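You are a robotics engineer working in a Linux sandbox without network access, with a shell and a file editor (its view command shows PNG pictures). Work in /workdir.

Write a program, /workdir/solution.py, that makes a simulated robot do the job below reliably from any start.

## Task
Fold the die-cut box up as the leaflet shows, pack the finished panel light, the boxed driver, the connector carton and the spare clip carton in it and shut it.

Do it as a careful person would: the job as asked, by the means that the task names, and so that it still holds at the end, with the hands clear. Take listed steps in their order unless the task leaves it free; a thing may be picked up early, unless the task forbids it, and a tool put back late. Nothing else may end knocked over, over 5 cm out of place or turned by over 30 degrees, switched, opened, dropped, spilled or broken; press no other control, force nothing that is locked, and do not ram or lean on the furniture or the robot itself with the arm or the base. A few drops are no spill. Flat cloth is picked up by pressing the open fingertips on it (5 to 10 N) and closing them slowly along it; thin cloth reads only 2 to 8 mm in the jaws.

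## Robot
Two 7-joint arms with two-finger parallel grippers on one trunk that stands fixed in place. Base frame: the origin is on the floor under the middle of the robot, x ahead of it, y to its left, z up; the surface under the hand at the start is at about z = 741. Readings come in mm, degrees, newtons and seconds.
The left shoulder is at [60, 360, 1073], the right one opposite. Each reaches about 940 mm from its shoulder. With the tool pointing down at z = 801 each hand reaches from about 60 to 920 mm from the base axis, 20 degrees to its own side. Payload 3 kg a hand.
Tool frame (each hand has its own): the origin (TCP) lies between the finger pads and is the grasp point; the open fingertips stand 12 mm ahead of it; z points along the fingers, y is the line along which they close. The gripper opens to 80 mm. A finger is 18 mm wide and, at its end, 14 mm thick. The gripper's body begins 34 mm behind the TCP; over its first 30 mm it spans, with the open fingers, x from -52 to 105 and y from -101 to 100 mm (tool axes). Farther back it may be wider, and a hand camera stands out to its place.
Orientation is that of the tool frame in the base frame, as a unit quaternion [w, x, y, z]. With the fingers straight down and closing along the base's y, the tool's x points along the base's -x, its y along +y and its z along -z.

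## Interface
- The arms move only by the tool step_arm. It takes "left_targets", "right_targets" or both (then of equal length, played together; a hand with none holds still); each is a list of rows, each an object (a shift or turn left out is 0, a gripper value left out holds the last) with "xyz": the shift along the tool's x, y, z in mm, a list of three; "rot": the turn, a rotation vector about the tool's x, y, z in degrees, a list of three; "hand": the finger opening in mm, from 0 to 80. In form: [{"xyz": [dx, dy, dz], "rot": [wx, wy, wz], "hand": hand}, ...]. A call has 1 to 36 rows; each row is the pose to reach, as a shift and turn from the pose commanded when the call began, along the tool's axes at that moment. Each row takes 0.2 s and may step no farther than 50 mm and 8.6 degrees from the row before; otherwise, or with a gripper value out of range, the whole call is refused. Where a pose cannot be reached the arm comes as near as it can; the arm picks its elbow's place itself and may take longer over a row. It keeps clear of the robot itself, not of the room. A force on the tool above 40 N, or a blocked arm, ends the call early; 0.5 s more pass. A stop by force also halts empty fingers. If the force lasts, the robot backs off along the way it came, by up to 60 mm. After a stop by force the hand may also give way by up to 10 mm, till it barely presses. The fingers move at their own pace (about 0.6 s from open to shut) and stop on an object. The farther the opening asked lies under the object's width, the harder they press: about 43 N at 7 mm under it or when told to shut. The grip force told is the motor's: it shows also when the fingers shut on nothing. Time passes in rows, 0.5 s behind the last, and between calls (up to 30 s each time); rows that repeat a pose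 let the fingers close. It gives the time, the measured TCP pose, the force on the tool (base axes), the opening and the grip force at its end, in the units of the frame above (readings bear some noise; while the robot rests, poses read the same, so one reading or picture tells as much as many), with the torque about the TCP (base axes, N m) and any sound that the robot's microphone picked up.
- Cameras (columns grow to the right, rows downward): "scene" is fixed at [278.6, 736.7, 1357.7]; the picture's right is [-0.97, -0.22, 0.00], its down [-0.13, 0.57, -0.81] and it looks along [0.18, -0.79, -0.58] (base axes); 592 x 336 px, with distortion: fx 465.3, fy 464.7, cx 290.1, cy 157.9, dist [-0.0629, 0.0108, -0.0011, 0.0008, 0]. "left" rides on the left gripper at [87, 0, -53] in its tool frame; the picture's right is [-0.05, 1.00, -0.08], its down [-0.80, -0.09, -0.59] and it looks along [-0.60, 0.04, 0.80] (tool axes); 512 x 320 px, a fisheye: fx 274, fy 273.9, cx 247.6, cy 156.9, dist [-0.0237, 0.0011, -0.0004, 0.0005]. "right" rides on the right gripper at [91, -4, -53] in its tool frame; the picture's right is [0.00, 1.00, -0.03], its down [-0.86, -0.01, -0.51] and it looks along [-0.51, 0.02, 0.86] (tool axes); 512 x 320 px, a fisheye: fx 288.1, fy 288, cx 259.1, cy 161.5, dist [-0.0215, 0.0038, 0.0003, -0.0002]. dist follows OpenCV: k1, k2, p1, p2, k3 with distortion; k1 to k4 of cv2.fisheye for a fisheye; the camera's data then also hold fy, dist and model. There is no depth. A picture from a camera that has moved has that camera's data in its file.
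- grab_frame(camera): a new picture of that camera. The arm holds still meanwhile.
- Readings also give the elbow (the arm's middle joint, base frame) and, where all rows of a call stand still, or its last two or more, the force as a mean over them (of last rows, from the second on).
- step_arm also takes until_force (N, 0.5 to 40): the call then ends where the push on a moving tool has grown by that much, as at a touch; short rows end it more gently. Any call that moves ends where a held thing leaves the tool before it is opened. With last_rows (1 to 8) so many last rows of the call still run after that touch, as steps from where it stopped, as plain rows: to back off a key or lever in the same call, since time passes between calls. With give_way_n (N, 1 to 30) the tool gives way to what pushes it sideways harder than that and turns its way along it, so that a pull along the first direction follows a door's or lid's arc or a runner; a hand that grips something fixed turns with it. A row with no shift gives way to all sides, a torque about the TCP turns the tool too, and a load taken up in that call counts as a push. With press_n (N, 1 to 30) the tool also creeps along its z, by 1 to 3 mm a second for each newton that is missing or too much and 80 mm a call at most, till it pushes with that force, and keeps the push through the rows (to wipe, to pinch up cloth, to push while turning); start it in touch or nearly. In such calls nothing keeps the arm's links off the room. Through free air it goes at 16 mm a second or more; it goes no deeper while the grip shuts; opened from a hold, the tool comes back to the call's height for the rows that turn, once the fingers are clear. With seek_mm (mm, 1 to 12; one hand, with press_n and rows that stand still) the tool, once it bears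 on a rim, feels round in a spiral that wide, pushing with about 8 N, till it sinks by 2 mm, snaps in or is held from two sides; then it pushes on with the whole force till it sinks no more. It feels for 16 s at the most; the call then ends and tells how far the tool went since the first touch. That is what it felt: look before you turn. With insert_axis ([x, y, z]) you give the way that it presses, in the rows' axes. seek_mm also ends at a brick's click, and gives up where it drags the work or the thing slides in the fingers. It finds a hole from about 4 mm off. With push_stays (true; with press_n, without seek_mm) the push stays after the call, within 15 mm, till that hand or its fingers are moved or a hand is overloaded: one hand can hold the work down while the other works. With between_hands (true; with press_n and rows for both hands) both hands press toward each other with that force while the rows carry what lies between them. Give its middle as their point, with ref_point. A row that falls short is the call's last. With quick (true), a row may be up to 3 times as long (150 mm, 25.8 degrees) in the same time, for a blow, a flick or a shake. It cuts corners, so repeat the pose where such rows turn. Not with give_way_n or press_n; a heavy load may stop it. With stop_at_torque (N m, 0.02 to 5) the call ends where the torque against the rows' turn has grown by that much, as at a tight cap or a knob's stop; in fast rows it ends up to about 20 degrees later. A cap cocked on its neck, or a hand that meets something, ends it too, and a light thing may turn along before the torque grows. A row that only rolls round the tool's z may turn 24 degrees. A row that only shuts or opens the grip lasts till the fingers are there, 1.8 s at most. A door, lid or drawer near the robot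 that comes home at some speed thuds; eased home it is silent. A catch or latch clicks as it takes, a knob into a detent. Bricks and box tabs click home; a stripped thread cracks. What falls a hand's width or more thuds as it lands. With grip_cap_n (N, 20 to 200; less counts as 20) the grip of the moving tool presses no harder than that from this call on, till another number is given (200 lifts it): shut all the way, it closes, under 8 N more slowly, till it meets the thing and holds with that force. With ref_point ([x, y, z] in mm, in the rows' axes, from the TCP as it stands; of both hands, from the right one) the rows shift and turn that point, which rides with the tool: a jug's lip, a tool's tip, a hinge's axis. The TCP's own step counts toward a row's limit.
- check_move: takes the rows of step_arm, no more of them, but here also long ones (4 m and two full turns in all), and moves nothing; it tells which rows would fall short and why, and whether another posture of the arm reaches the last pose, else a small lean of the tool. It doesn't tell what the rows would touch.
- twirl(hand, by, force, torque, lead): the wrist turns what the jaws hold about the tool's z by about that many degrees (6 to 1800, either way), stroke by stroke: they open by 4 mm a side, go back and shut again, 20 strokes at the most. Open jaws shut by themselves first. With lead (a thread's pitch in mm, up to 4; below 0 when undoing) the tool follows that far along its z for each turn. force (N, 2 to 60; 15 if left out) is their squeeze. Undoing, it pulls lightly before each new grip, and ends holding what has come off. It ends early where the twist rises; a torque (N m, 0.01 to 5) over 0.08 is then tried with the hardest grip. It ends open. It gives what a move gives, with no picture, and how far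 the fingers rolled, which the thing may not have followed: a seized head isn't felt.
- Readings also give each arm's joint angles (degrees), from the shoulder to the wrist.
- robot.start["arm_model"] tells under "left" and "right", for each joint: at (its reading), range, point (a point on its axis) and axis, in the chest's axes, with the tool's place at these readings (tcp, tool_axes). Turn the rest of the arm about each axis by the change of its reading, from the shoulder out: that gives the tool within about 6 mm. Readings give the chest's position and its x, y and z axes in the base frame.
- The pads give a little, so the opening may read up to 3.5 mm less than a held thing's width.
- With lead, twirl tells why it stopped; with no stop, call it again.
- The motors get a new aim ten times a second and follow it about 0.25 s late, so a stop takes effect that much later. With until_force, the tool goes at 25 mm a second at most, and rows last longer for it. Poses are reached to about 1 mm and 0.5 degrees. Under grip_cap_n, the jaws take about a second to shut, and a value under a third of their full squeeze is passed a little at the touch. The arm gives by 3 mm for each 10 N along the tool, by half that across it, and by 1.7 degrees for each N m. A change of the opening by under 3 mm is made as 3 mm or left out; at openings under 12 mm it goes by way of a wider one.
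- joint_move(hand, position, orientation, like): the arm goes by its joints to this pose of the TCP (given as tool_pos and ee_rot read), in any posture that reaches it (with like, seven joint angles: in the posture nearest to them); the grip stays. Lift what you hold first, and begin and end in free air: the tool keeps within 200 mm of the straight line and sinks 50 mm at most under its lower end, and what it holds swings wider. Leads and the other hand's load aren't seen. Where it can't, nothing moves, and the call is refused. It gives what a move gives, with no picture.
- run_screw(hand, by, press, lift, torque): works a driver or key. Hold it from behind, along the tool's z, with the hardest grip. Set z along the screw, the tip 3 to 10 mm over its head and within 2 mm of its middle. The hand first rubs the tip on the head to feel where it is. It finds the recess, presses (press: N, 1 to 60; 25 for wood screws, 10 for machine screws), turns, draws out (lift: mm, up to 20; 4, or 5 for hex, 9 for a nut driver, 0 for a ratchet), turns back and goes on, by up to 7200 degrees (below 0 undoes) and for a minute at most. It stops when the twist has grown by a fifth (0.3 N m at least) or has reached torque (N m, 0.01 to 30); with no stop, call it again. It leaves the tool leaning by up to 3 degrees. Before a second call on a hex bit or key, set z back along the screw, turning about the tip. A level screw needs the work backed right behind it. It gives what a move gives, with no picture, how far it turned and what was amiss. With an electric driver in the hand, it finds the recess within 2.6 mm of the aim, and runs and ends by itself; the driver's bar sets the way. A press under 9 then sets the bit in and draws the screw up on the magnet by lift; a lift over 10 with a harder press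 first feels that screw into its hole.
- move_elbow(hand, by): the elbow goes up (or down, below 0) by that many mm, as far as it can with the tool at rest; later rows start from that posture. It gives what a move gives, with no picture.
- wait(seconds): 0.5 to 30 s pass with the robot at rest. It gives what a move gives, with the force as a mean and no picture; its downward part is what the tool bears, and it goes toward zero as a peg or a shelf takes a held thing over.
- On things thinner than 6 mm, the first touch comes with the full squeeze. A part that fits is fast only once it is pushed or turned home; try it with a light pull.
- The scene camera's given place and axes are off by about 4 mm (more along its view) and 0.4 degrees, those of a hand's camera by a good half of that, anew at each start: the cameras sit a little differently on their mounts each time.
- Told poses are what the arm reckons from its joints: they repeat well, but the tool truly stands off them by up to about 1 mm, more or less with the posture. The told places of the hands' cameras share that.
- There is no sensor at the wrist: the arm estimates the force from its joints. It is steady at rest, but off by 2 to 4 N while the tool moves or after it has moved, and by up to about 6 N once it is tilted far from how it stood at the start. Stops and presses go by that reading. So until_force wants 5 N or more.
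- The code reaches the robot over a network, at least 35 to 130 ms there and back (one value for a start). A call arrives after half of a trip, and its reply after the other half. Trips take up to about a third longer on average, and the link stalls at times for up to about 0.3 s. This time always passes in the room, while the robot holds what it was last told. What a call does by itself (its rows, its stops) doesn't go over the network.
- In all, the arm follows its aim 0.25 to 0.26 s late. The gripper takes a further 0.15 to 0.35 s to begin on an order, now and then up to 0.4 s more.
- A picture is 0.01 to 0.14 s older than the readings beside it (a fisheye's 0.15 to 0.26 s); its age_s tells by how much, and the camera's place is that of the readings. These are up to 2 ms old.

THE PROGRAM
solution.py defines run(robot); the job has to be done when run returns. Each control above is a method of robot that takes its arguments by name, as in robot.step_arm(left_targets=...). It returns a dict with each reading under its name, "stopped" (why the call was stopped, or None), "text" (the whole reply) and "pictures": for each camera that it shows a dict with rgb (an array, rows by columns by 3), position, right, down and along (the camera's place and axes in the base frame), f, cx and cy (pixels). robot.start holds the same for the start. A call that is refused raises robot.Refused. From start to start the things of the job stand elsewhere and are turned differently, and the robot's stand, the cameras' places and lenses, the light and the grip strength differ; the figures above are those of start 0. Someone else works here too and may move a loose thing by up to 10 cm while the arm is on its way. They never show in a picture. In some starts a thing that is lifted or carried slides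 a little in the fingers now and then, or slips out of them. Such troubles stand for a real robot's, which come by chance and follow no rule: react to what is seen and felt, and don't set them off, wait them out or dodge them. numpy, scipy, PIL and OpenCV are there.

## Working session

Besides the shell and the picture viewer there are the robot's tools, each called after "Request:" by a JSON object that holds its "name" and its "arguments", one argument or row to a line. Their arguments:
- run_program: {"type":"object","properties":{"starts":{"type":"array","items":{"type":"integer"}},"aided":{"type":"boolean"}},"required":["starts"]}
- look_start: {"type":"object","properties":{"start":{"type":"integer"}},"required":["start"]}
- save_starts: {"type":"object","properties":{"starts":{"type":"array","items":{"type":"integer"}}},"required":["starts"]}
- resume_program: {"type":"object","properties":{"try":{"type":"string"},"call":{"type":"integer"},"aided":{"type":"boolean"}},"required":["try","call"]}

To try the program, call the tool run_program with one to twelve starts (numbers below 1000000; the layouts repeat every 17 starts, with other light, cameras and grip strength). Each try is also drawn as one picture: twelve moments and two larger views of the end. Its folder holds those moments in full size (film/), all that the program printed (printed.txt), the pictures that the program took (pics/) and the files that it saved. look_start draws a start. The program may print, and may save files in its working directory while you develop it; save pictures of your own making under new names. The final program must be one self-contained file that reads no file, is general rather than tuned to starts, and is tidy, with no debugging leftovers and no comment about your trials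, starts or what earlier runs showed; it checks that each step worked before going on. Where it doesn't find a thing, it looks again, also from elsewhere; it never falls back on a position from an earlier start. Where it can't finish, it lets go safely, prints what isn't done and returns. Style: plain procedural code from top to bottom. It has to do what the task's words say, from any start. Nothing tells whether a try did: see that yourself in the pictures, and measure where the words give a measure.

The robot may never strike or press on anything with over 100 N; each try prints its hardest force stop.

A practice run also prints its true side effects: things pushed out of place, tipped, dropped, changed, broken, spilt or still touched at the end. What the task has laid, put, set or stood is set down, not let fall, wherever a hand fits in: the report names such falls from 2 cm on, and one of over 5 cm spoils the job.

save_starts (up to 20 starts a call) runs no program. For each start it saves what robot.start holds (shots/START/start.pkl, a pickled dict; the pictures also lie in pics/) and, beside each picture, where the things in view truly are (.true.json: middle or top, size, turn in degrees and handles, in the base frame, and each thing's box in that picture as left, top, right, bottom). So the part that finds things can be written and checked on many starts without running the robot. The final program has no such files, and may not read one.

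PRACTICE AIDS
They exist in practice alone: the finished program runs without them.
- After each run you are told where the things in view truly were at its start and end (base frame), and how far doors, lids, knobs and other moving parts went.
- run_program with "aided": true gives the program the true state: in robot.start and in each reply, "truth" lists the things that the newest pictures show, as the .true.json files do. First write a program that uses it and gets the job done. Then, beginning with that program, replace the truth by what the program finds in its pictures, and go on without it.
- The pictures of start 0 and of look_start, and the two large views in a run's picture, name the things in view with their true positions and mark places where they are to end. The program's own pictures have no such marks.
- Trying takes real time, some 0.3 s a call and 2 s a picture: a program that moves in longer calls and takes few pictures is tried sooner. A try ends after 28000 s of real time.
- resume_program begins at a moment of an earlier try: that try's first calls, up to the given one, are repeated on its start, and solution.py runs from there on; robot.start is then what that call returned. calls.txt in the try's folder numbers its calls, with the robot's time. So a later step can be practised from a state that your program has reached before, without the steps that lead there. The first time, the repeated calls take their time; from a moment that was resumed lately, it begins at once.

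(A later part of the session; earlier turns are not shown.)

```bash
cd /workdir && ls
```

```text
L.sh
cam.py
f1.py
f2.py
kin.py
lib0.py
lib1.py
m.py
m_full.py
mont.py
pics
runs
shots
solution.py
start0
t1.py
t2.py
tile.py
tr.py
v
```

```bash
cd /workdir && cat lib1.py && cat f1.py
```

```text
import numpy as np, cv2, pickle
from scipy.spatial.transform import Rotation as Rot

S = {'cmd': {}}
np.set_printoptions(suppress=True, precision=1)
def print(*a):
    with open('log.txt', 'a') as f: f.write(' '.join(map(str, a)) + '\n')
HANDS = ('left', 'right')
Z = np.array([0, 0, 1.0])
def quat_R(q):
    return Rot.from_quat([q[1], q[2], q[3], q[0]]).as_matrix()
def R_quat(R):
    q = Rot.from_matrix(R).as_quat()
    return [float(q[3]), float(q[0]), float(q[1]), float(q[2])]
def unit(v):
    v = np.asarray(v, float); return v / np.linalg.norm(v)
def rot(axis, deg):
    return Rot.from_rotvec(unit(axis) * np.radians(deg)).as_matrix()
def frame(z, x):
    z = unit(z); x = np.asarray(x, float); x = unit(x - z * (x @ z))
    return np.column_stack([x, np.cross(z, x), z])
def pose(h):
    r = S['r']; return np.array(r[h + '_tool_pos'], float), quat_R(r[h + '_ee_rot'])
def force(h):
    return np.array(S['r'][h + '_ft_force'], float)
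def init(robot):
    S['robot'] = robot
    S['r'] = robot.start if 'left_tool_pos' in robot.start else robot.wait(seconds=0.5)
    for h in HANDS: S['cmd'][h] = pose(h)
FLIP = np.diag([1.0, -1, -1])
def angles(h, R):
    """(camera azimuth, lean x, lean y) of a tool orientation, degrees"""
    up = -R[:, 2]
    n = np.hypot(up[0], up[1])
    lean = up[:2] / max(n, 1e-9) * np.degrees(np.arctan2(n, up[2]))
    x = Rot.from_rotvec([lean[1], -lean[0], 0], degrees=True).apply(R[:, 0])
    mid = 110 if h == 'left' else 250
    return np.array([(np.degrees(np.arctan2(x[1], x[0])) - mid + 180) % 360 - 180 + mid, *lean])
def orient(az, lx=0, ly=0):
    return Rot.from_rotvec([-ly, lx, 0], degrees=True).as_matrix() @ rot(Z, az) @ FLIP
def T(az, lu=0, lv=0):
    return S['B'][1] @ orient(az, lu, lv)
def move(left=None, right=None, step=40, turn=8, quiet=False, free=False, **kw):
    """ways: lists of (p, R[, hand]) of equal length"""
    ways = {h: w for h, w in (('left', left), ('right', right)) if w}
    cur = {h: S['cmd'][h] for h in ways}
    dense = {h: [] for h in ways}
    for i in range(len(next(iter(ways.values())))):
        n = 1
        for h, w in ways.items():
            n = max(n, np.linalg.norm(w[i][0] - cur[h][0]) / step, np.linalg.norm(angles(h, w[i][1]) - angles(h, cur[h][1])) / turn)
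        n = int(np.ceil(n - 1e-6))
        while True:
            part = {}
            for h, w in ways.items():
                p0, a0, a1 = cur[h][0], angles(h, cur[h][1]), angles(h, w[i][1])
                part[h] = [(p0 + (w[i][0] - p0) * k / n, orient(*(a0 + (a1 - a0) * k / n)), w[i][2] if len(w[i]) > 2 else None) for k in range(n + 1)]
            if all(Rot.from_matrix(a[1].T @ b[1]).magnitude() < np.radians(8.4) for q in part.values() for a, b in zip(q, q[1:])): break
            n += 1
        for h in ways:
            dense[h] += part[h][1:]; cur[h] = part[h][-1][:2]
    N = len(next(iter(dense.values())))
    for a in range(0, N, 36):
        args = {}
        for h in ways:
            p0, R0 = S['cmd'][h]; rows = []
            for p, R, g in dense[h][a:a + 36]:
                row = {'xyz': (R0.T @ (p - p0)).tolist(), 'rot': Rot.from_matrix(R0.T @ R).as_rotvec(degrees=True).tolist()}
                if g is not None: row['hand'] = float(g)
                rows.append(row)
            args[h + '_targets'] = rows
            S['cmd'][h] = (p, R)
        S['r'] = r = S['robot'].step_arm(**args, **kw); S['n'] = S.get('n', 0) + 1
        for h in ways:
            p1, R1 = pose(h); p, R = S['cmd'][h]
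            if not quiet: print(f"#{S['n']} {r['time_s']:.0f}s", h[0], np.round(tobox(p1), 1).tolist(), 'e', np.round(S['B'][1].T @ (p1 - p), 1).tolist(), round(np.degrees(Rot.from_matrix(R1.T @ R).magnitude()), 1), 'F', np.round(S['B'][1].T @ force(h)).astype(int).tolist(), 'w', r[h + '_grip_width'], round(r[h + '_grasp_force']), 'q', ' '.join(str(int(q)) for q in r[h + '_joint angles']), '' if not r['stopped'] else 'touch' if 'changed by' in r['stopped'] else 'STOP ' + r['stopped'][8:90])
            if (free and a + 36 >= N) or r['stopped'] or 'press_n' in kw or 'give_way_n' in kw or np.linalg.norm(p1 - p) > 16: S['cmd'][h] = pose(h)
        extra = [l for l in r['text'].split('\n') if not l.startswith(('left_', 'right_', 'time_s', 'chest', 'left joints allow', 'right joints allow', 'stopped in', 'stops so far'))]
        if extra and quiet != 2: print('   TEXT', [e.replace('hand out of reach, approached as far as the arm can', 'OOR') for e in extra])
        r['short'] = 'out of reach' in r['text']
        if r['short']:
            for h in ways: S['cmd'][h] = pose(h)
        if r['stopped'] or r['short']: break
    return r
def go(h, way, **kw):
    return move(**{h: way}, **kw)
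def tobox(p):
    return S['B'][1].T @ (p - S['B'][0])
def P(u, v, z):
    return S['B'][0] + S['B'][1] @ np.array([u, v, z], float)
def D(u, v, z):
    return S['B'][1] @ np.array([u, v, z], float)
def truth(cams=('scene',), setbox=False, tag=''):
    TT = {}
    for c in cams:
        S['n'] = S.get('n', 0) + 1
        for t in S['robot'].grab_frame(camera=c).get('truth', []): TT[t['name']] = t
    short = lambda n: ''.join(w[0] if w in ('left', 'right') else w[:2].title() for w in n[12:].split())
    print(f"#{S['n']} TRUTH", tag, ' '.join(sorted(f"{short(n)}={t['now']:.0f}" for n, t in TT.items() if 'now' in t and n.startswith('die') and abs(t['now'])>1.5)), [(t['centre'], t['yaw'], t['tilt']) for n, t in TT.items() if n == 'die-cut box'])
    if setbox: setB(TT)
    return TT
def setB(TT):
    b = TT['die-cut box']; c = np.array(b['centre']); c[2] = S.get('zt', b['foot_top_z'][0])
    S['B'] = (c, rot(Z, b['yaw'] - 180))
def cam_mount(h):
    if ('mount', h) not in S:
        p, R = pose(h); c = S['robot'].grab_frame(camera=h)['pictures'][h]
        u, _, vt = np.linalg.svd(R.T @ np.column_stack([c['right'], c['down'], c['along']]))
        S['mount', h] = R.T @ (c['position'] - p), u @ vt
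    return S['mount', h]
def view(h, eye, at, down):
    cp, cR = cam_mount(h)
    z = unit(np.array(at, float) - eye); y = np.array(down, float); y = unit(y - z * (y @ z))
    R = np.column_stack([np.cross(y, z), y, z]) @ cR.T
    return np.array(eye) - R @ cp, R
def st(h):
    p, R = pose(h); print('    ', h, np.round(tobox(p), 1), 'F', np.round(S['B'][1].T @ force(h), 1))

PARK = {'left': (np.array([480, 300, 1030.0]), orient(120)), 'right': (np.array([480, -300, 1030.0]), orient(240))}
EDGES = {552: 300, 594: 330, 450: 290, 662: 470, 590: 400, 608: 430, 651: 450, 545: 370, 607: 415, 674: 440, 535: 385, 569: 335, 546: 350, 561: 353, 679: 485, 572: 440, 643: 460}
def rise(h, z):
    p, R = S['cmd'][h]
    return np.array([p[0], p[1], max(p[2], S['B'][0][2] + z)]), R
def park(h):
    go(h, [rise(h, 230), PARK[h]], free=True, quiet=True)
def elbow(h, q3):
    q = S['r'][h + '_joint angles']
    if abs(q[2] - q3) > 12:
        p, R = S['cmd'][h]
        s = SIDE[h]
        q1 = np.degrees(np.arctan2(360 - s * p[1], p[0] - 60)) - 0.75 * q3
        like = [q1, abs(q[1]), q3, q[3], -0.8 * q3, q[5], s * (angles(h, R)[0] - 180) + q1 + 1.3 * q3]
        try: S['r'] = S['robot'].joint_move(hand=h, position=p.tolist(), orientation=R_quat(R), like=[float(a) for a in like]); S['n'] += 1
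        except S['robot'].Refused as e: print(e)
        S['cmd'][h] = pose(h)
        print('elbow', h, q[2], S['r'][h + '_joint angles'][2])
SIDE = {'left': 1, 'right': -1}
def aside(h):
    S['cmd'][h] = pose(h)
    p, R = rise(h, 100)
    u, v, z = tobox(p)
    s = SIDE[h]
    go(h, [(p + D(0, 15 * s, 0), R), (P(u, s * max(s * v, 135), z + 20), R)], free=True, quiet=True)
    elbow(h, 0)
    go(h, [(P(np.clip(u, 0, 60), s * max(s * v, 230), 235), R)], free=True, quiet=True)
def hover(h, p, R, w, z=100, q3=None):
    up = rise(h, z)
    u, v, _ = tobox(p)
    s = SIDE[h]
    way = [up + (w,)]
    if tobox(up[0])[2] > 200: way.append((P(u, s * max(s * v, 135), z + 30), R, w))
    way.append((P(u, v, z), R, w))
    if q3 is not None:
        go(h, way, free=True, quiet=True); elbow(h, q3); way = []
    return go(h, way + [(p, R, w)], free=True, quiet=True)
def touch(h, u, v, R, w=0, q3=None):
    cs = [R @ [x, y, 12.4] for x in (-9, 9) for y in (-w / 2 - 14, w / 2 + 14)]
    low = Z * min(c[2] for c in cs)
    hover(h, P(u, v, 9) - low, R, w, q3=q3)
    go(h, [(P(u, v, -4) - low, R, w)], until_force=5, step=1.5, quiet=True)
def hold(h, u, v, R, F=19, w=0, q3=None):
    touch(h, u, v, R, w, q3=q3)
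    go(h, [S['cmd'][h]] * 10, press_n=F, push_stays=True, quiet=True)
def drag(c, yaw):
    touch('left', 40, 70, T(180))
    touch('right', 60, -190, T(180))
    o, Q = S['B']
    turn = yaw - np.degrees(np.arctan2(Q[1, 0], Q[0, 0]))
    shift = np.array([c[0] - o[0], c[1] - o[1], 0])
    ways = {}
    for h in HANDS:
        p, R = S['cmd'][h]
        ways[h] = [(p - Z * k, R) for k in (1, 2, 3, 4)] + [(o + shift * t + rot(Z, turn * t) @ (p - o) - Z * 4, rot(Z, turn * t) @ R) for t in np.linspace(0, 1, 6)[1:]]
    move(**ways, step=8, turn=2)
    move(left=[rise('left', 120)], right=[rise('right', 120)], free=True, quiet=True)
    truth(('left', 'right'), setbox=True)
```

```bash
cd /workdir && cat f2.py && cat m.py && cat m_full.py && cat L.sh
```

```text
def edge_lift(h, edge, out, radius, R, q3, path, back, N=12, w=60):
    out = D(*out, 0)
    R = rot(np.cross(out, Z), -3) @ R
    c = P(*edge, 0) + out * 5 - R @ [0, w / 2 * np.sign(R[:, 1] @ out), 12.4]
    hover(h, c + Z * 7, R, w, 90, q3)
    go(h, [(c - Z * 5, R, w)], until_force=5, step=1.5, quiet=True)
    p0 = S['cmd'][h][0] if S['r']['stopped'] else c + Z
    def load():
        return (force(h) @ out + (pose(h)[0] - S['cmd'][h][0]) @ out / 0.33) / 2
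    d = 5 + 0.35 * N
    for attempt in range(4):
        for i in range(4):
            go(h, [(p0, R, w)] * (i == 0) + [(p0 - out * d, R, w)], step=1.2)
            if load() > N - 1.5: break
            d += min(3, (N - load()) * 0.5)
        go(h, [(p0 - out * (d + radius - np.sqrt(radius ** 2 - z ** 2)) + Z * z, R, w) for z in (1.5, 4, 8, 13, 19, 25)])
        ok = load() > 4.5
        truth((h,))
        if ok: break
        go(h, [(p0 + Z * 15, R, w), (p0 + Z * 3, R, w), (p0 + Z * 1.5, R, w), (p0, R, w)], step=8, quiet=True)
    at = lambda x, z, g: (p0 - out * (d - 2 + x - (w - g) / 2) + Z * z, R, g)
    for k in path:
        go(h, [at(*k)], step=7)
        truth((h,))
    go(h, [at(*k) for k in back], step=15, free=True, quiet=True)
    truth((h, 'scene'), tag='free', setbox=True)

def sweep_pose(hinge, out, width, R, t):
    c, n = np.cos(np.radians(t)), np.sin(np.radians(t))
    r = width if t < 90 else width - 13
    z = max(1.5 + r * n - 1.5 * c - (13 + 10 * c if t < 90 else 0), 4)
    return P(*hinge, z + 12.4) + D(*out, 0) * (r * c + 1.5 * n + 9), R, 0

def sweep(h, hinge, out, width, R, tops, back=80):
    at = lambda t: sweep_pose(hinge, out, width, R, t)
    hover(h, at(30)[0], R, 0, 80)
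    last = 30
    for top in tops:
        go(h, [at(t) for t in np.linspace(last, top, int((top - last) / 9) + 2)])
        truth((h,), tag='held')
        go(h, [at(t) for t in np.linspace(top, back, 5)], quiet=True)
        last = back
    go(h, [at(65), (at(65)[0] + Z * 45, R)], quiet=True, free=True)
    truth((h, 'scene'), tag='free', setbox=True)

def fold_side(s):
    h, o = ('right', 'left') if s > 0 else ('left', 'right')
    if s < 0: hold(o, 75, -25, T(350, 12, -12), q3=30)
    else: hold(o, -65, 25, T(20, 0, 12), q3=5)
    edge_lift(h, (172.8 * s, -25 * s), (s, 0), 53.3, T(180 + 90 * s), 30 if s > 0 else 5, [(22, 33, 60), (36, 38, 42), (53, 40, 24)], [(15, 36, 24), (15, 75, 24)])
    sweep(h, (119.5 * s, -25 * s), (s, 0), 53.3, T(180 if s < 0 else 360), (145, 145))
    aside(h); aside(o)

def fold_ear(s, t):
    h = 'left' if t > 0 else 'right'
    R = T(180 - 90 * t, 3 * s, 0)
    hinge = P(119.5 * s, 94.3 * t, 1.5)
    def at(a, w):
        Q = rot(-R[:, 2], a * s * t)
        return hinge - R[:, 2] * 40 + Q @ D(0, 38 * t, 0), Q @ R, w
    hover(h, at(0, 0)[0] + D(6 * s, 0, 0), R, 56, 95)
    go(h, [at(0, 20), at(0, 5)])
    go(h, [at(a, 5) for a in np.linspace(0, 120, 16)])
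    truth((h,), tag='held')
    go(h, [at(a, 5) for a in np.linspace(120, 64, 8)] + [at(60, 30)] * 3 + [(at(60, 30)[0] + Z * 45, at(60, 30)[1])], quiet=True)
    truth((h,), tag='free')
    R = T(180 - 90 * t)
    hover(h, P(118 * s, 135 * t, 36), R, 56, 85)
    go(h, [(P(118 * s, 70 * t, 36), R, 56)], step=12, quiet=True)
    go(h, [(P(122 * s, 68 * t, 36), R, 30), (P(122 * s, 68 * t, 36), R, 8)])
    truth((h,), tag='pinched')
    go(h, [(P(120 * s, 70 * t, 36), R, 30), (P(120 * s, 70 * t, 36), R, 50), (P(119 * s, 115 * t, 36), R, 56), (P(119 * s, 115 * t, 95), R, 56)], quiet=True, free=True, step=20)
    truth((h, 'scene'), tag='free', setbox=True)

def fold_front():
    h = 'left'
    hold('right', 0, -50, T(270, 0, -12), q3=30)
    edge_lift(h, (0, 209), (0, 1), 80, T(180), 20, [(12, 37, 60), (28, 50, 60), (56, 56, 60), (86, 66, 50), (112, 70, 40)], [(60, 70, 40), (55, 110, 40)])
    roll_over()

def roll_over():
    h = 'left'
    def finger(v, z, w, lean, back):
        R = T(180, 0, lean)
        return P(0, v, z) - R @ [0, -w / 2 - back, 12.4], R, w
    def at(a):
        f = np.radians(a)
        d, n = np.array([-np.sin(f), np.cos(f)]), np.array([np.cos(f), np.sin(f)])
        q = np.array([97.5 - 7 * np.sin(f / 2), 54.5 + 7 * np.cos(f / 2)]) + 37 * d + 1.5 * n
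        lean = np.interp(a, [100, 170], [15, 0])
        w = (np.array([99, 54.5]) - q) @ [np.cos(np.radians(lean)), -np.sin(np.radians(lean))] + np.interp(a, [100, 130], [5, 1])
        return finger(*q, np.interp(a, [95, 125], [60, w]), lean, np.interp(a, [50, 85], [14, 0]))
    p, R, w = finger(172, 72, 0, 0, 14)
    hover(h, p, R, w, 125)
    go(h, [finger(140, 78, 20, 6, 14), finger(110, 86, 60, 12, 14), at(45)], step=12)
    truth((h, 'right'))
    for a0, a1 in ((45, 70), (70, 90), (90, 120), (120, 150), (150, 170)):
        go(h, [at(a) for a in np.linspace(a0, a1, 7)[1:]])
        truth((h, 'right'))
        if a1 == 90: aside('right')
    p, R = P(0, 94, 30), T(180)
    go(h, [(p, R, 12), (p, R, 7)])
    truth((h, 'right'))
    go(h, [(p, R, 40), (p + Z * 70, R, 40)], free=True)
    truth((h, 'right'), setbox=True)

def run(robot):
    init(robot)
    S['B'] = (np.array([494, 21, 731.0]), rot(Z, -10))
    truth(('scene',), setbox=True)
    fold_front()

def run(robot):
    init(robot)
    TT = {t['name']: t for t in robot.start['truth']}
    setB(TT)
    edge = EDGES[int(S['B'][0][0])]
    c = max(edge + 125, 480), min(20, TT['finished panel light']['centre'][1] - 345)
    park('left'); park('right')
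    for i in range(3):
        drag(c, -9)
        if np.linalg.norm(S['B'][0][:2] - c) < 12 and abs(S['B'][1][1, 0] + 0.15) < 0.05: break
    aside('left')
    fold_side(-1)
    fold_side(1)
    hold('right', 0, -170, T(270), 15, q3=10)
    fold_ear(1, 1); fold_ear(-1, 1)
    hold('left', 0, 140, T(90), 15, q3=5)
    aside('right')
    fold_ear(1, -1); fold_ear(-1, -1)
    aside('left'); aside('right')
    fold_front()
#!/bin/bash
d=$(ls -d runs/* | tail -1); echo $d; cut -c1-${1:-190} $d/log.txt
```

```bash
cd /workdir && ./L.sh 200 && cat kin.py && cat t1.py && ls runs/033_start12 runs/033_start12/film
```

```text
runs/033_start12
#1 TRUTH  lBaEa=89 lFrEa=91 rBaEa=90 [([493.0, 20.0, 733.0], 169.0, 0)]
elbow right -2.9 29.3
elbow left -3.3 19.6
#11 288s l [0.4, 178.6, 14.6] e [0.2, 2.9, 0.1] 0.5 F [-1, 8, -1] w 62.0 4 q 3 31 12 134 -14 14 17 
#12 289s l [0.4, 178.3, 14.5] e [0.2, 4.4, 0.0] 0.6 F [0, 10, -1] w 62.4 5 q 3 31 12 134 -14 14 17 
#13 291s l [0.7, 174.4, 39.7] e [0.5, 4.6, 0.2] 0.6 F [0, 9, 0] w 62.0 5 q 2 27 14 135 -12 17 17 
#14 TRUTH  FrWa=6 InWa=7 WaTo=7 lBaEa=89 lFrEa=91 lSi=74 rBaEa=90 rFrEa=90 rSi=74 [([495.0, 20.0, 733.0], 169.0, 0)]
#15 292s l [0.9, 168.7, 52.9] e [0.7, 4.8, 1.4] 0.7 F [1, 10, 3] w 62.4 6 q 2 25 15 136 -12 19 17 
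#16 TRUTH  FrWa=9 InWa=12 WaTo=13 lBaEa=89 lFrEa=91 lSi=74 rBaEa=90 rFrEa=90 rSi=74 [([495.0, 20.0, 733.0], 169.0, 0)]
#17 293s l [0.9, 150.1, 65.4] e [0.6, 2.2, 0.9] 0.6 F [0, 7, 3] w 61.4 3 q 3 23 16 136 -11 20 18 
#18 TRUTH  InWa=18 WaTo=42 lBaEa=89 lFrEa=91 lSi=74 rBaEa=90 rFrEa=90 rSi=74 [([495.0, 20.0, 733.0], 169.0, 0)]
#19 294s l [1.5, 121.3, 72.8] e [1.2, 1.4, 2.3] 0.6 F [-2, 3, 5] w 61.1 2 q 6 23 16 135 -11 22 21 
#20 TRUTH  InWa=18 WaTo=73 lBaEa=89 lFrEa=91 lSi=74 rBaEa=90 rFrEa=90 rSi=74 [([495.0, 20.0, 733.0], 170.0, 0)]
#21 296s l [1.4, 94.9, 81.1] e [1.2, 0.0, 0.6] 0.4 F [-1, 1, -2] w 49.8 0 q 8 23 18 134 -10 23 23 
#22 TRUTH  InWa=4 WaTo=34 lBaEa=89 lFrEa=91 lSi=74 rBaEa=90 rFrEa=90 rSi=74 [([495.0, 20.0, 733.0], 170.0, 0)]
#23 297s l [1.0, 73.5, 84.8] e [0.8, -0.3, 0.3] 0.3 F [0, 0, 0] w 39.9 0 q 10 23 18 132 -10 24 26 
#24 TRUTH  InWa=4 WaTo=34 lBaEa=89 lFrEa=91 lSi=74 rBaEa=90 rFrEa=90 rSi=74 [([495.0, 20.0, 733.0], 170.0, 0)]
#27 TRUTH free InWa=4 WaTo=34 lBaEa=89 lFrEa=91 lSi=74 rBaEa=90 rFrEa=90 rSi=74 [([495.0, 20.0, 733.0], 170.0, 0)]
#29 303s l [0.4, 115.4, 88.6] e [0.4, -0.0, -0.2] 0.2 F [0, 0, -1] w 60.1 0 q -8 23 31 137 8 20 2 
#31 TRUTH  InWa=4 WaTo=34 lBaEa=89 lFrEa=91 lSi=74 rBaEa=90 rFrEa=90 rSi=74 [([495.0, 20.0, 733.0], 170.0, 0)]
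#32 305s l [0.5, 97.6, 77.1] e [0.5, 0.4, 0.1] 0.2 F [0, -1, -1] w 60.1 0 q -5 25 30 136 7 18 5 
#34 TRUTH  InWa=4 WaTo=34 lBaEa=89 lFrEa=91 lSi=74 rBaEa=90 rFrEa=90 rSi=74 [([495.0, 20.0, 733.0], 170.0, 0)]
#35 307s l [0.6, 87.4, 65.8] e [0.6, -0.3, 0.6] 0.2 F [0, -1, 0] w 60.1 0 q -3 27 28 135 6 16 6 
#37 TRUTH  InWa=4 WaTo=34 lBaEa=89 lFrEa=91 lSi=74 rBaEa=90 rFrEa=90 rSi=74 [([495.0, 20.0, 733.0], 170.0, 0)]
elbow right 41.3 19.6
#41 313s l [1.0, 82.3, 48.5] e [1.0, 0.3, -0.5] 0.2 F [0, -1, 0] w 43.2 0 q 5 29 20 134 1 15 12 
#43 TRUTH  InWa=4 WaTo=34 lBaEa=89 lFrEa=91 lSi=74 rBaEa=90 rFrEa=90 rSi=74 [([495.0, 20.0, 733.0], 170.0, 0)]
#44 315s l [0.6, 85.3, 36.9] e [0.6, 0.1, 0.5] 0.2 F [0, -1, 0] w 27.1 0 q 16 29 11 132 -5 17 21 
#46 TRUTH  InWa=4 WaTo=34 lBaEa=89 lFrEa=91 lSi=74 rBaEa=90 rFrEa=90 rSi=74 [([495.0, 20.0, 733.0], 170.0, 0)]
#47 317s l [0.4, 91.2, 31.9] e [0.4, -0.1, 0.6] 0.4 F [0, 0, 0] w 17.2 0 q 21 29 6 131 -9 19 25 
#49 TRUTH  InWa=4 WaTo=34 lBaEa=89 lFrEa=91 lSi=74 rBaEa=90 rFrEa=90 rSi=74 [([495.0, 20.0, 733.0], 170.0, 0)]
#50 318s l [0.7, 94.0, 30.1] e [0.7, 0.0, 0.1] 0.4 F [0, 0, 0] w 6.3 0 q 21 30 6 131 -9 19 25 
#52 TRUTH  InWa=4 WaTo=34 lBaEa=89 lFrEa=91 lSi=74 rBaEa=90 rFrEa=90 rSi=74 [([495.0, 20.0, 733.0], 170.0, 0)]
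#53 320s l [0.5, 93.6, 99.8] e [0.5, -0.4, -0.2] 0.3 F [0, -1, 0] w 40.3 0 q 19 19 9 134 -6 27 23 
#55 TRUTH  InWa=4 WaTo=34 lBaEa=89 lFrEa=91 lSi=74 rBaEa=90 rFrEa=90 rSi=74 [([495.0, 20.0, 733.0], 170.0, 0)]
import numpy as np
from scipy.spatial.transform import Rotation as Rot
A=[0,0,0,82.5,-82.5,0,88];Dd=[333,0,316,0,384,0,0];AL=np.radians([0,-90,90,90,-90,90,90])
LO=np.array([-164,-99,-164,6,-164,-33,-209.]);HI=np.array([164,99,164,174,164,179,119.])
def std(h,r):
    s=-1 if h=='left' else 1
    return np.radians([s*r[0],r[1],s*r[2],-r[3],s*r[4],180-r[5],s*(r[6]+45)])
def frames(h,r):
    q=std(h,r);T=np.eye(4);T[:3,3]=[60,360 if h=='left' else -360,740];F=[]
    for a,d,al,t in zip(A,Dd,AL,q):
        c,s,ca,sa=np.cos(t),np.sin(t),np.cos(al),np.sin(al)
        T=T@np.array([[c,-s,0,a],[s*ca,c*ca,-sa,-d*sa],[s*sa,c*sa,ca,d*ca],[0,0,0,1]]);F.append(T)
    t=np.radians(180+(45 if h=='left' else -45));c,s=np.cos(t),np.sin(t)
    F.append(T@np.array([[c,-s,0,0],[s,c,0,0],[0,0,1,207],[0,0,0,1]]))
    return F
SG={'left':np.array([-1,1,-1,-1,-1,-1,-1]),'right':np.array([1,1,1,-1,1,-1,1])}
def ik(h,p,R,q0=None,q3=0,it=60):
    if q0 is None:
        az=np.degrees(np.arctan2(p[1]-(360 if h=='left' else -360),p[0]-60));s=SG[h][0]
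        yaw=np.degrees(np.arctan2(-R[0,1],R[1,1])) if abs(R[2,1])<abs(R[2,0]) else np.degrees(np.arctan2(-R[1,0],-R[0,0]))
        q0=np.array([s*az,30,0,110,0,40,(s*(az-yaw)+225)%360-225.])
    q=np.array(q0,float)
    if q3 is not None:q[2]=q3
    for i in range(it):
        F=frames(h,q);T=F[-1]
        e=np.r_[p-T[:3,3],300*Rot.from_matrix(R@T[:3,:3].T).as_rotvec()]
        if np.linalg.norm(e)<0.2:break
        J=np.array([np.r_[np.cross(f[:3,2],T[:3,3]-f[:3,3]),300*f[:3,2]] for f in F[:7]]).T*SG[h]
        if q3 is not None:J[:,2]=0
        dq=np.degrees(J.T@np.linalg.solve(J@J.T+200*np.eye(6),e))
        q=np.clip(q+dq*min(1,15/np.abs(dq).max()),LO,HI);q[3]=max(q[3],28)
    return q,np.linalg.norm(e)
def seg(a,b,r,n=5): return [np.r_[np.array(a)+(np.array(b)-np.array(a))*t,r] for t in np.linspace(0,1,n)]
SPH={2:seg([0,0,-220],[0,0,-70],62),3:seg([0,0,-60],[0,0,60],62),4:seg([0,0,-310],[0,0,-210],60)+seg([0,80,-200],[0,80,-60],32,6)+seg([0,60,0],[0,85,0],48,2)+seg([0,25,-180],[0,55,-130],42,2),
 5:seg([0,0,-70],[0,0,10],50)+seg([40,0,0],[88,0,0],48,2),6:seg([0,0,-45],[0,0,80],46,6),
 7:seg([0,-75,-80],[0,75,-80],32,8)+seg([0,-82,-54],[0,82,-54],22,10)+seg([30,0,-120],[60,0,-120],32,2)+seg([87,0,-53],[87,0,-53],21,1)+seg([35,0,-85],[75,0,-60],8,4)}
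SPH[7]=[s for s in SPH[7] if s[2]!=-120]
SPH[7]+=seg([-36,0,-75],[-36,0,-75],20,1)
def spheres(h,q,w=80):
    F=frames(h,q);o=[];L=[]
    for k,s in SPH.items():
        s=np.array(s+([x for g in (-1,1) for x in seg([0,g*(w/2+14),-28],[0,g*(w/2+7),3],11,3)]+seg([0,35*SG[h][0]*-1,-125],[0,60*SG[h][0]*-1,-125],32,2) if k==7 else []))
        if h=='left' and k==4:s[:,1]*=-1
        if h=='left' and k==5:s[:,2]*=-1
        o.append(np.c_[s[:,:3]@F[k][:3,:3].T+F[k][:3,3],s[:,3]]);L+=[k+1]*len(s)
    return np.vstack(o),L
def clearance(qL,qR,wl=80,wr=80):
    a,la=spheres('left',qL,wl);b,lb=spheres('right',qR,wr)
    d=np.linalg.norm(a[:,None,:3]-b[None,:,:3],axis=2)-a[:,None,3]-b[None,:,3]
    i,j=np.unravel_index(d.argmin(),d.shape)
    return round(d.min()),la[i],lb[j]
Z=np.array([0,0,1.])
def unit(v):
    v=np.asarray(v,float);return v/np.linalg.norm(v)
def rot(axis,deg): return Rot.from_rotvec(unit(axis)*np.radians(deg)).as_matrix()
def tool(cam,lean=(0,0)):
    """cam: azimuth of tool x (deg); lean: degrees that the wrist leans toward +u,+v"""
    R=rot(Z,cam)@np.diag([1.,-1,-1]);a=np.hypot(*lean)
    return rot([-lean[1],lean[0],0],a)@R if a else R
def pair(c,L,R):
    c=np.array([c[0],c[1],741.])
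    qL,eL=ik('left',c+L[0],tool(*L[1:]));qR,eR=ik('right',c+R[0],tool(*R[1:]))
    return clearance(qL,qR),round(eL),round(eR),qL.round().astype(int).tolist(),qR.round().astype(int).tolist()
def show(name,L,R,cs=((500,50),(500,-140),(590,50),(590,-140))):
    o=[pair(c,L,R) for c in cs]
    print(name.ljust(14),' | '.join(f"{x[0][0]:4d}({x[0][1]}{x[0][2]}) e{x[1]},{x[2]} q4 {x[3][3]},{x[4][3]}" for x in o),'q7',o[0][3][6],o[0][4][6])
def pair2(c,L,R,q3=(0,0)):
    Q=rot(Z,c[2]);o=np.array([c[0],c[1],741.])
    qL,eL=ik('left',o+Q@np.array(L[0],float),Q@tool(*L[1:3]),q3=q3[0]);qR,eR=ik('right',o+Q@np.array(R[0],float),Q@tool(*R[1:3]),q3=q3[1])
    return clearance(qL,qR,L[3] if len(L)>3 else 0,R[3] if len(R)>3 else 0),round(eL),round(eR),qL.round().astype(int).tolist(),qR.round().astype(int).tolist()
CS=[(470,30),(490,-100),(580,30),(570,-110)]
def show2(name,L,R,yaw=10,q3=(0,0),cs=CS):
    o=[pair2((*c,yaw),L,R,q3) for c in cs]
    print(name.ljust(14),' | '.join(f"{x[0][0]:4d}({x[0][1]}{x[0][2]}) e{x[1]},{x[2]} q4 {x[3][3]},{x[4][3]}" for x in o),'q7',o[0][3][6],o[0][4][6])
from kin import *
cs=[(480,30),(490,-100),(610,10),(565,-150)]
for q3 in ((0,0),(5,15),(20,25)):
  H=((0,-50,17),270,(0,-12))
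  show2('T0',((0,184,15),180,(0,3),60),H,-9,q3,cs)
  show2('T90',((0,86,113),180,(0,3),24),H,-9,q3,cs)
  show2('phi0',((0,139,100),180,(0,15),48),H,-9,q3,cs)
  show2('phi90',((0,82,67),180,(0,15),48),H,-9,q3,cs)
  show2('phi135',((0,82,41),180,(0,8),32),H,-9,q3,cs)
  show2('end',((0,94,30),180,(0,0),32),H,-9,q3,cs)
  show2('up',((0,94,100),180,(0,0),32),H,-9,q3,cs)
runs/033_start12:
calls.txt
film
film.png
log.txt
pics
printed.txt
solution.py

runs/033_start12/film:
00_0s.png
01_20s.png
02_45s.png
03_64s.png
04_91s.png
05_109s.png
06_140s.png
07_166s.png
08_209s.png
09_247s.png
10_297s.png
11_320s.png
```

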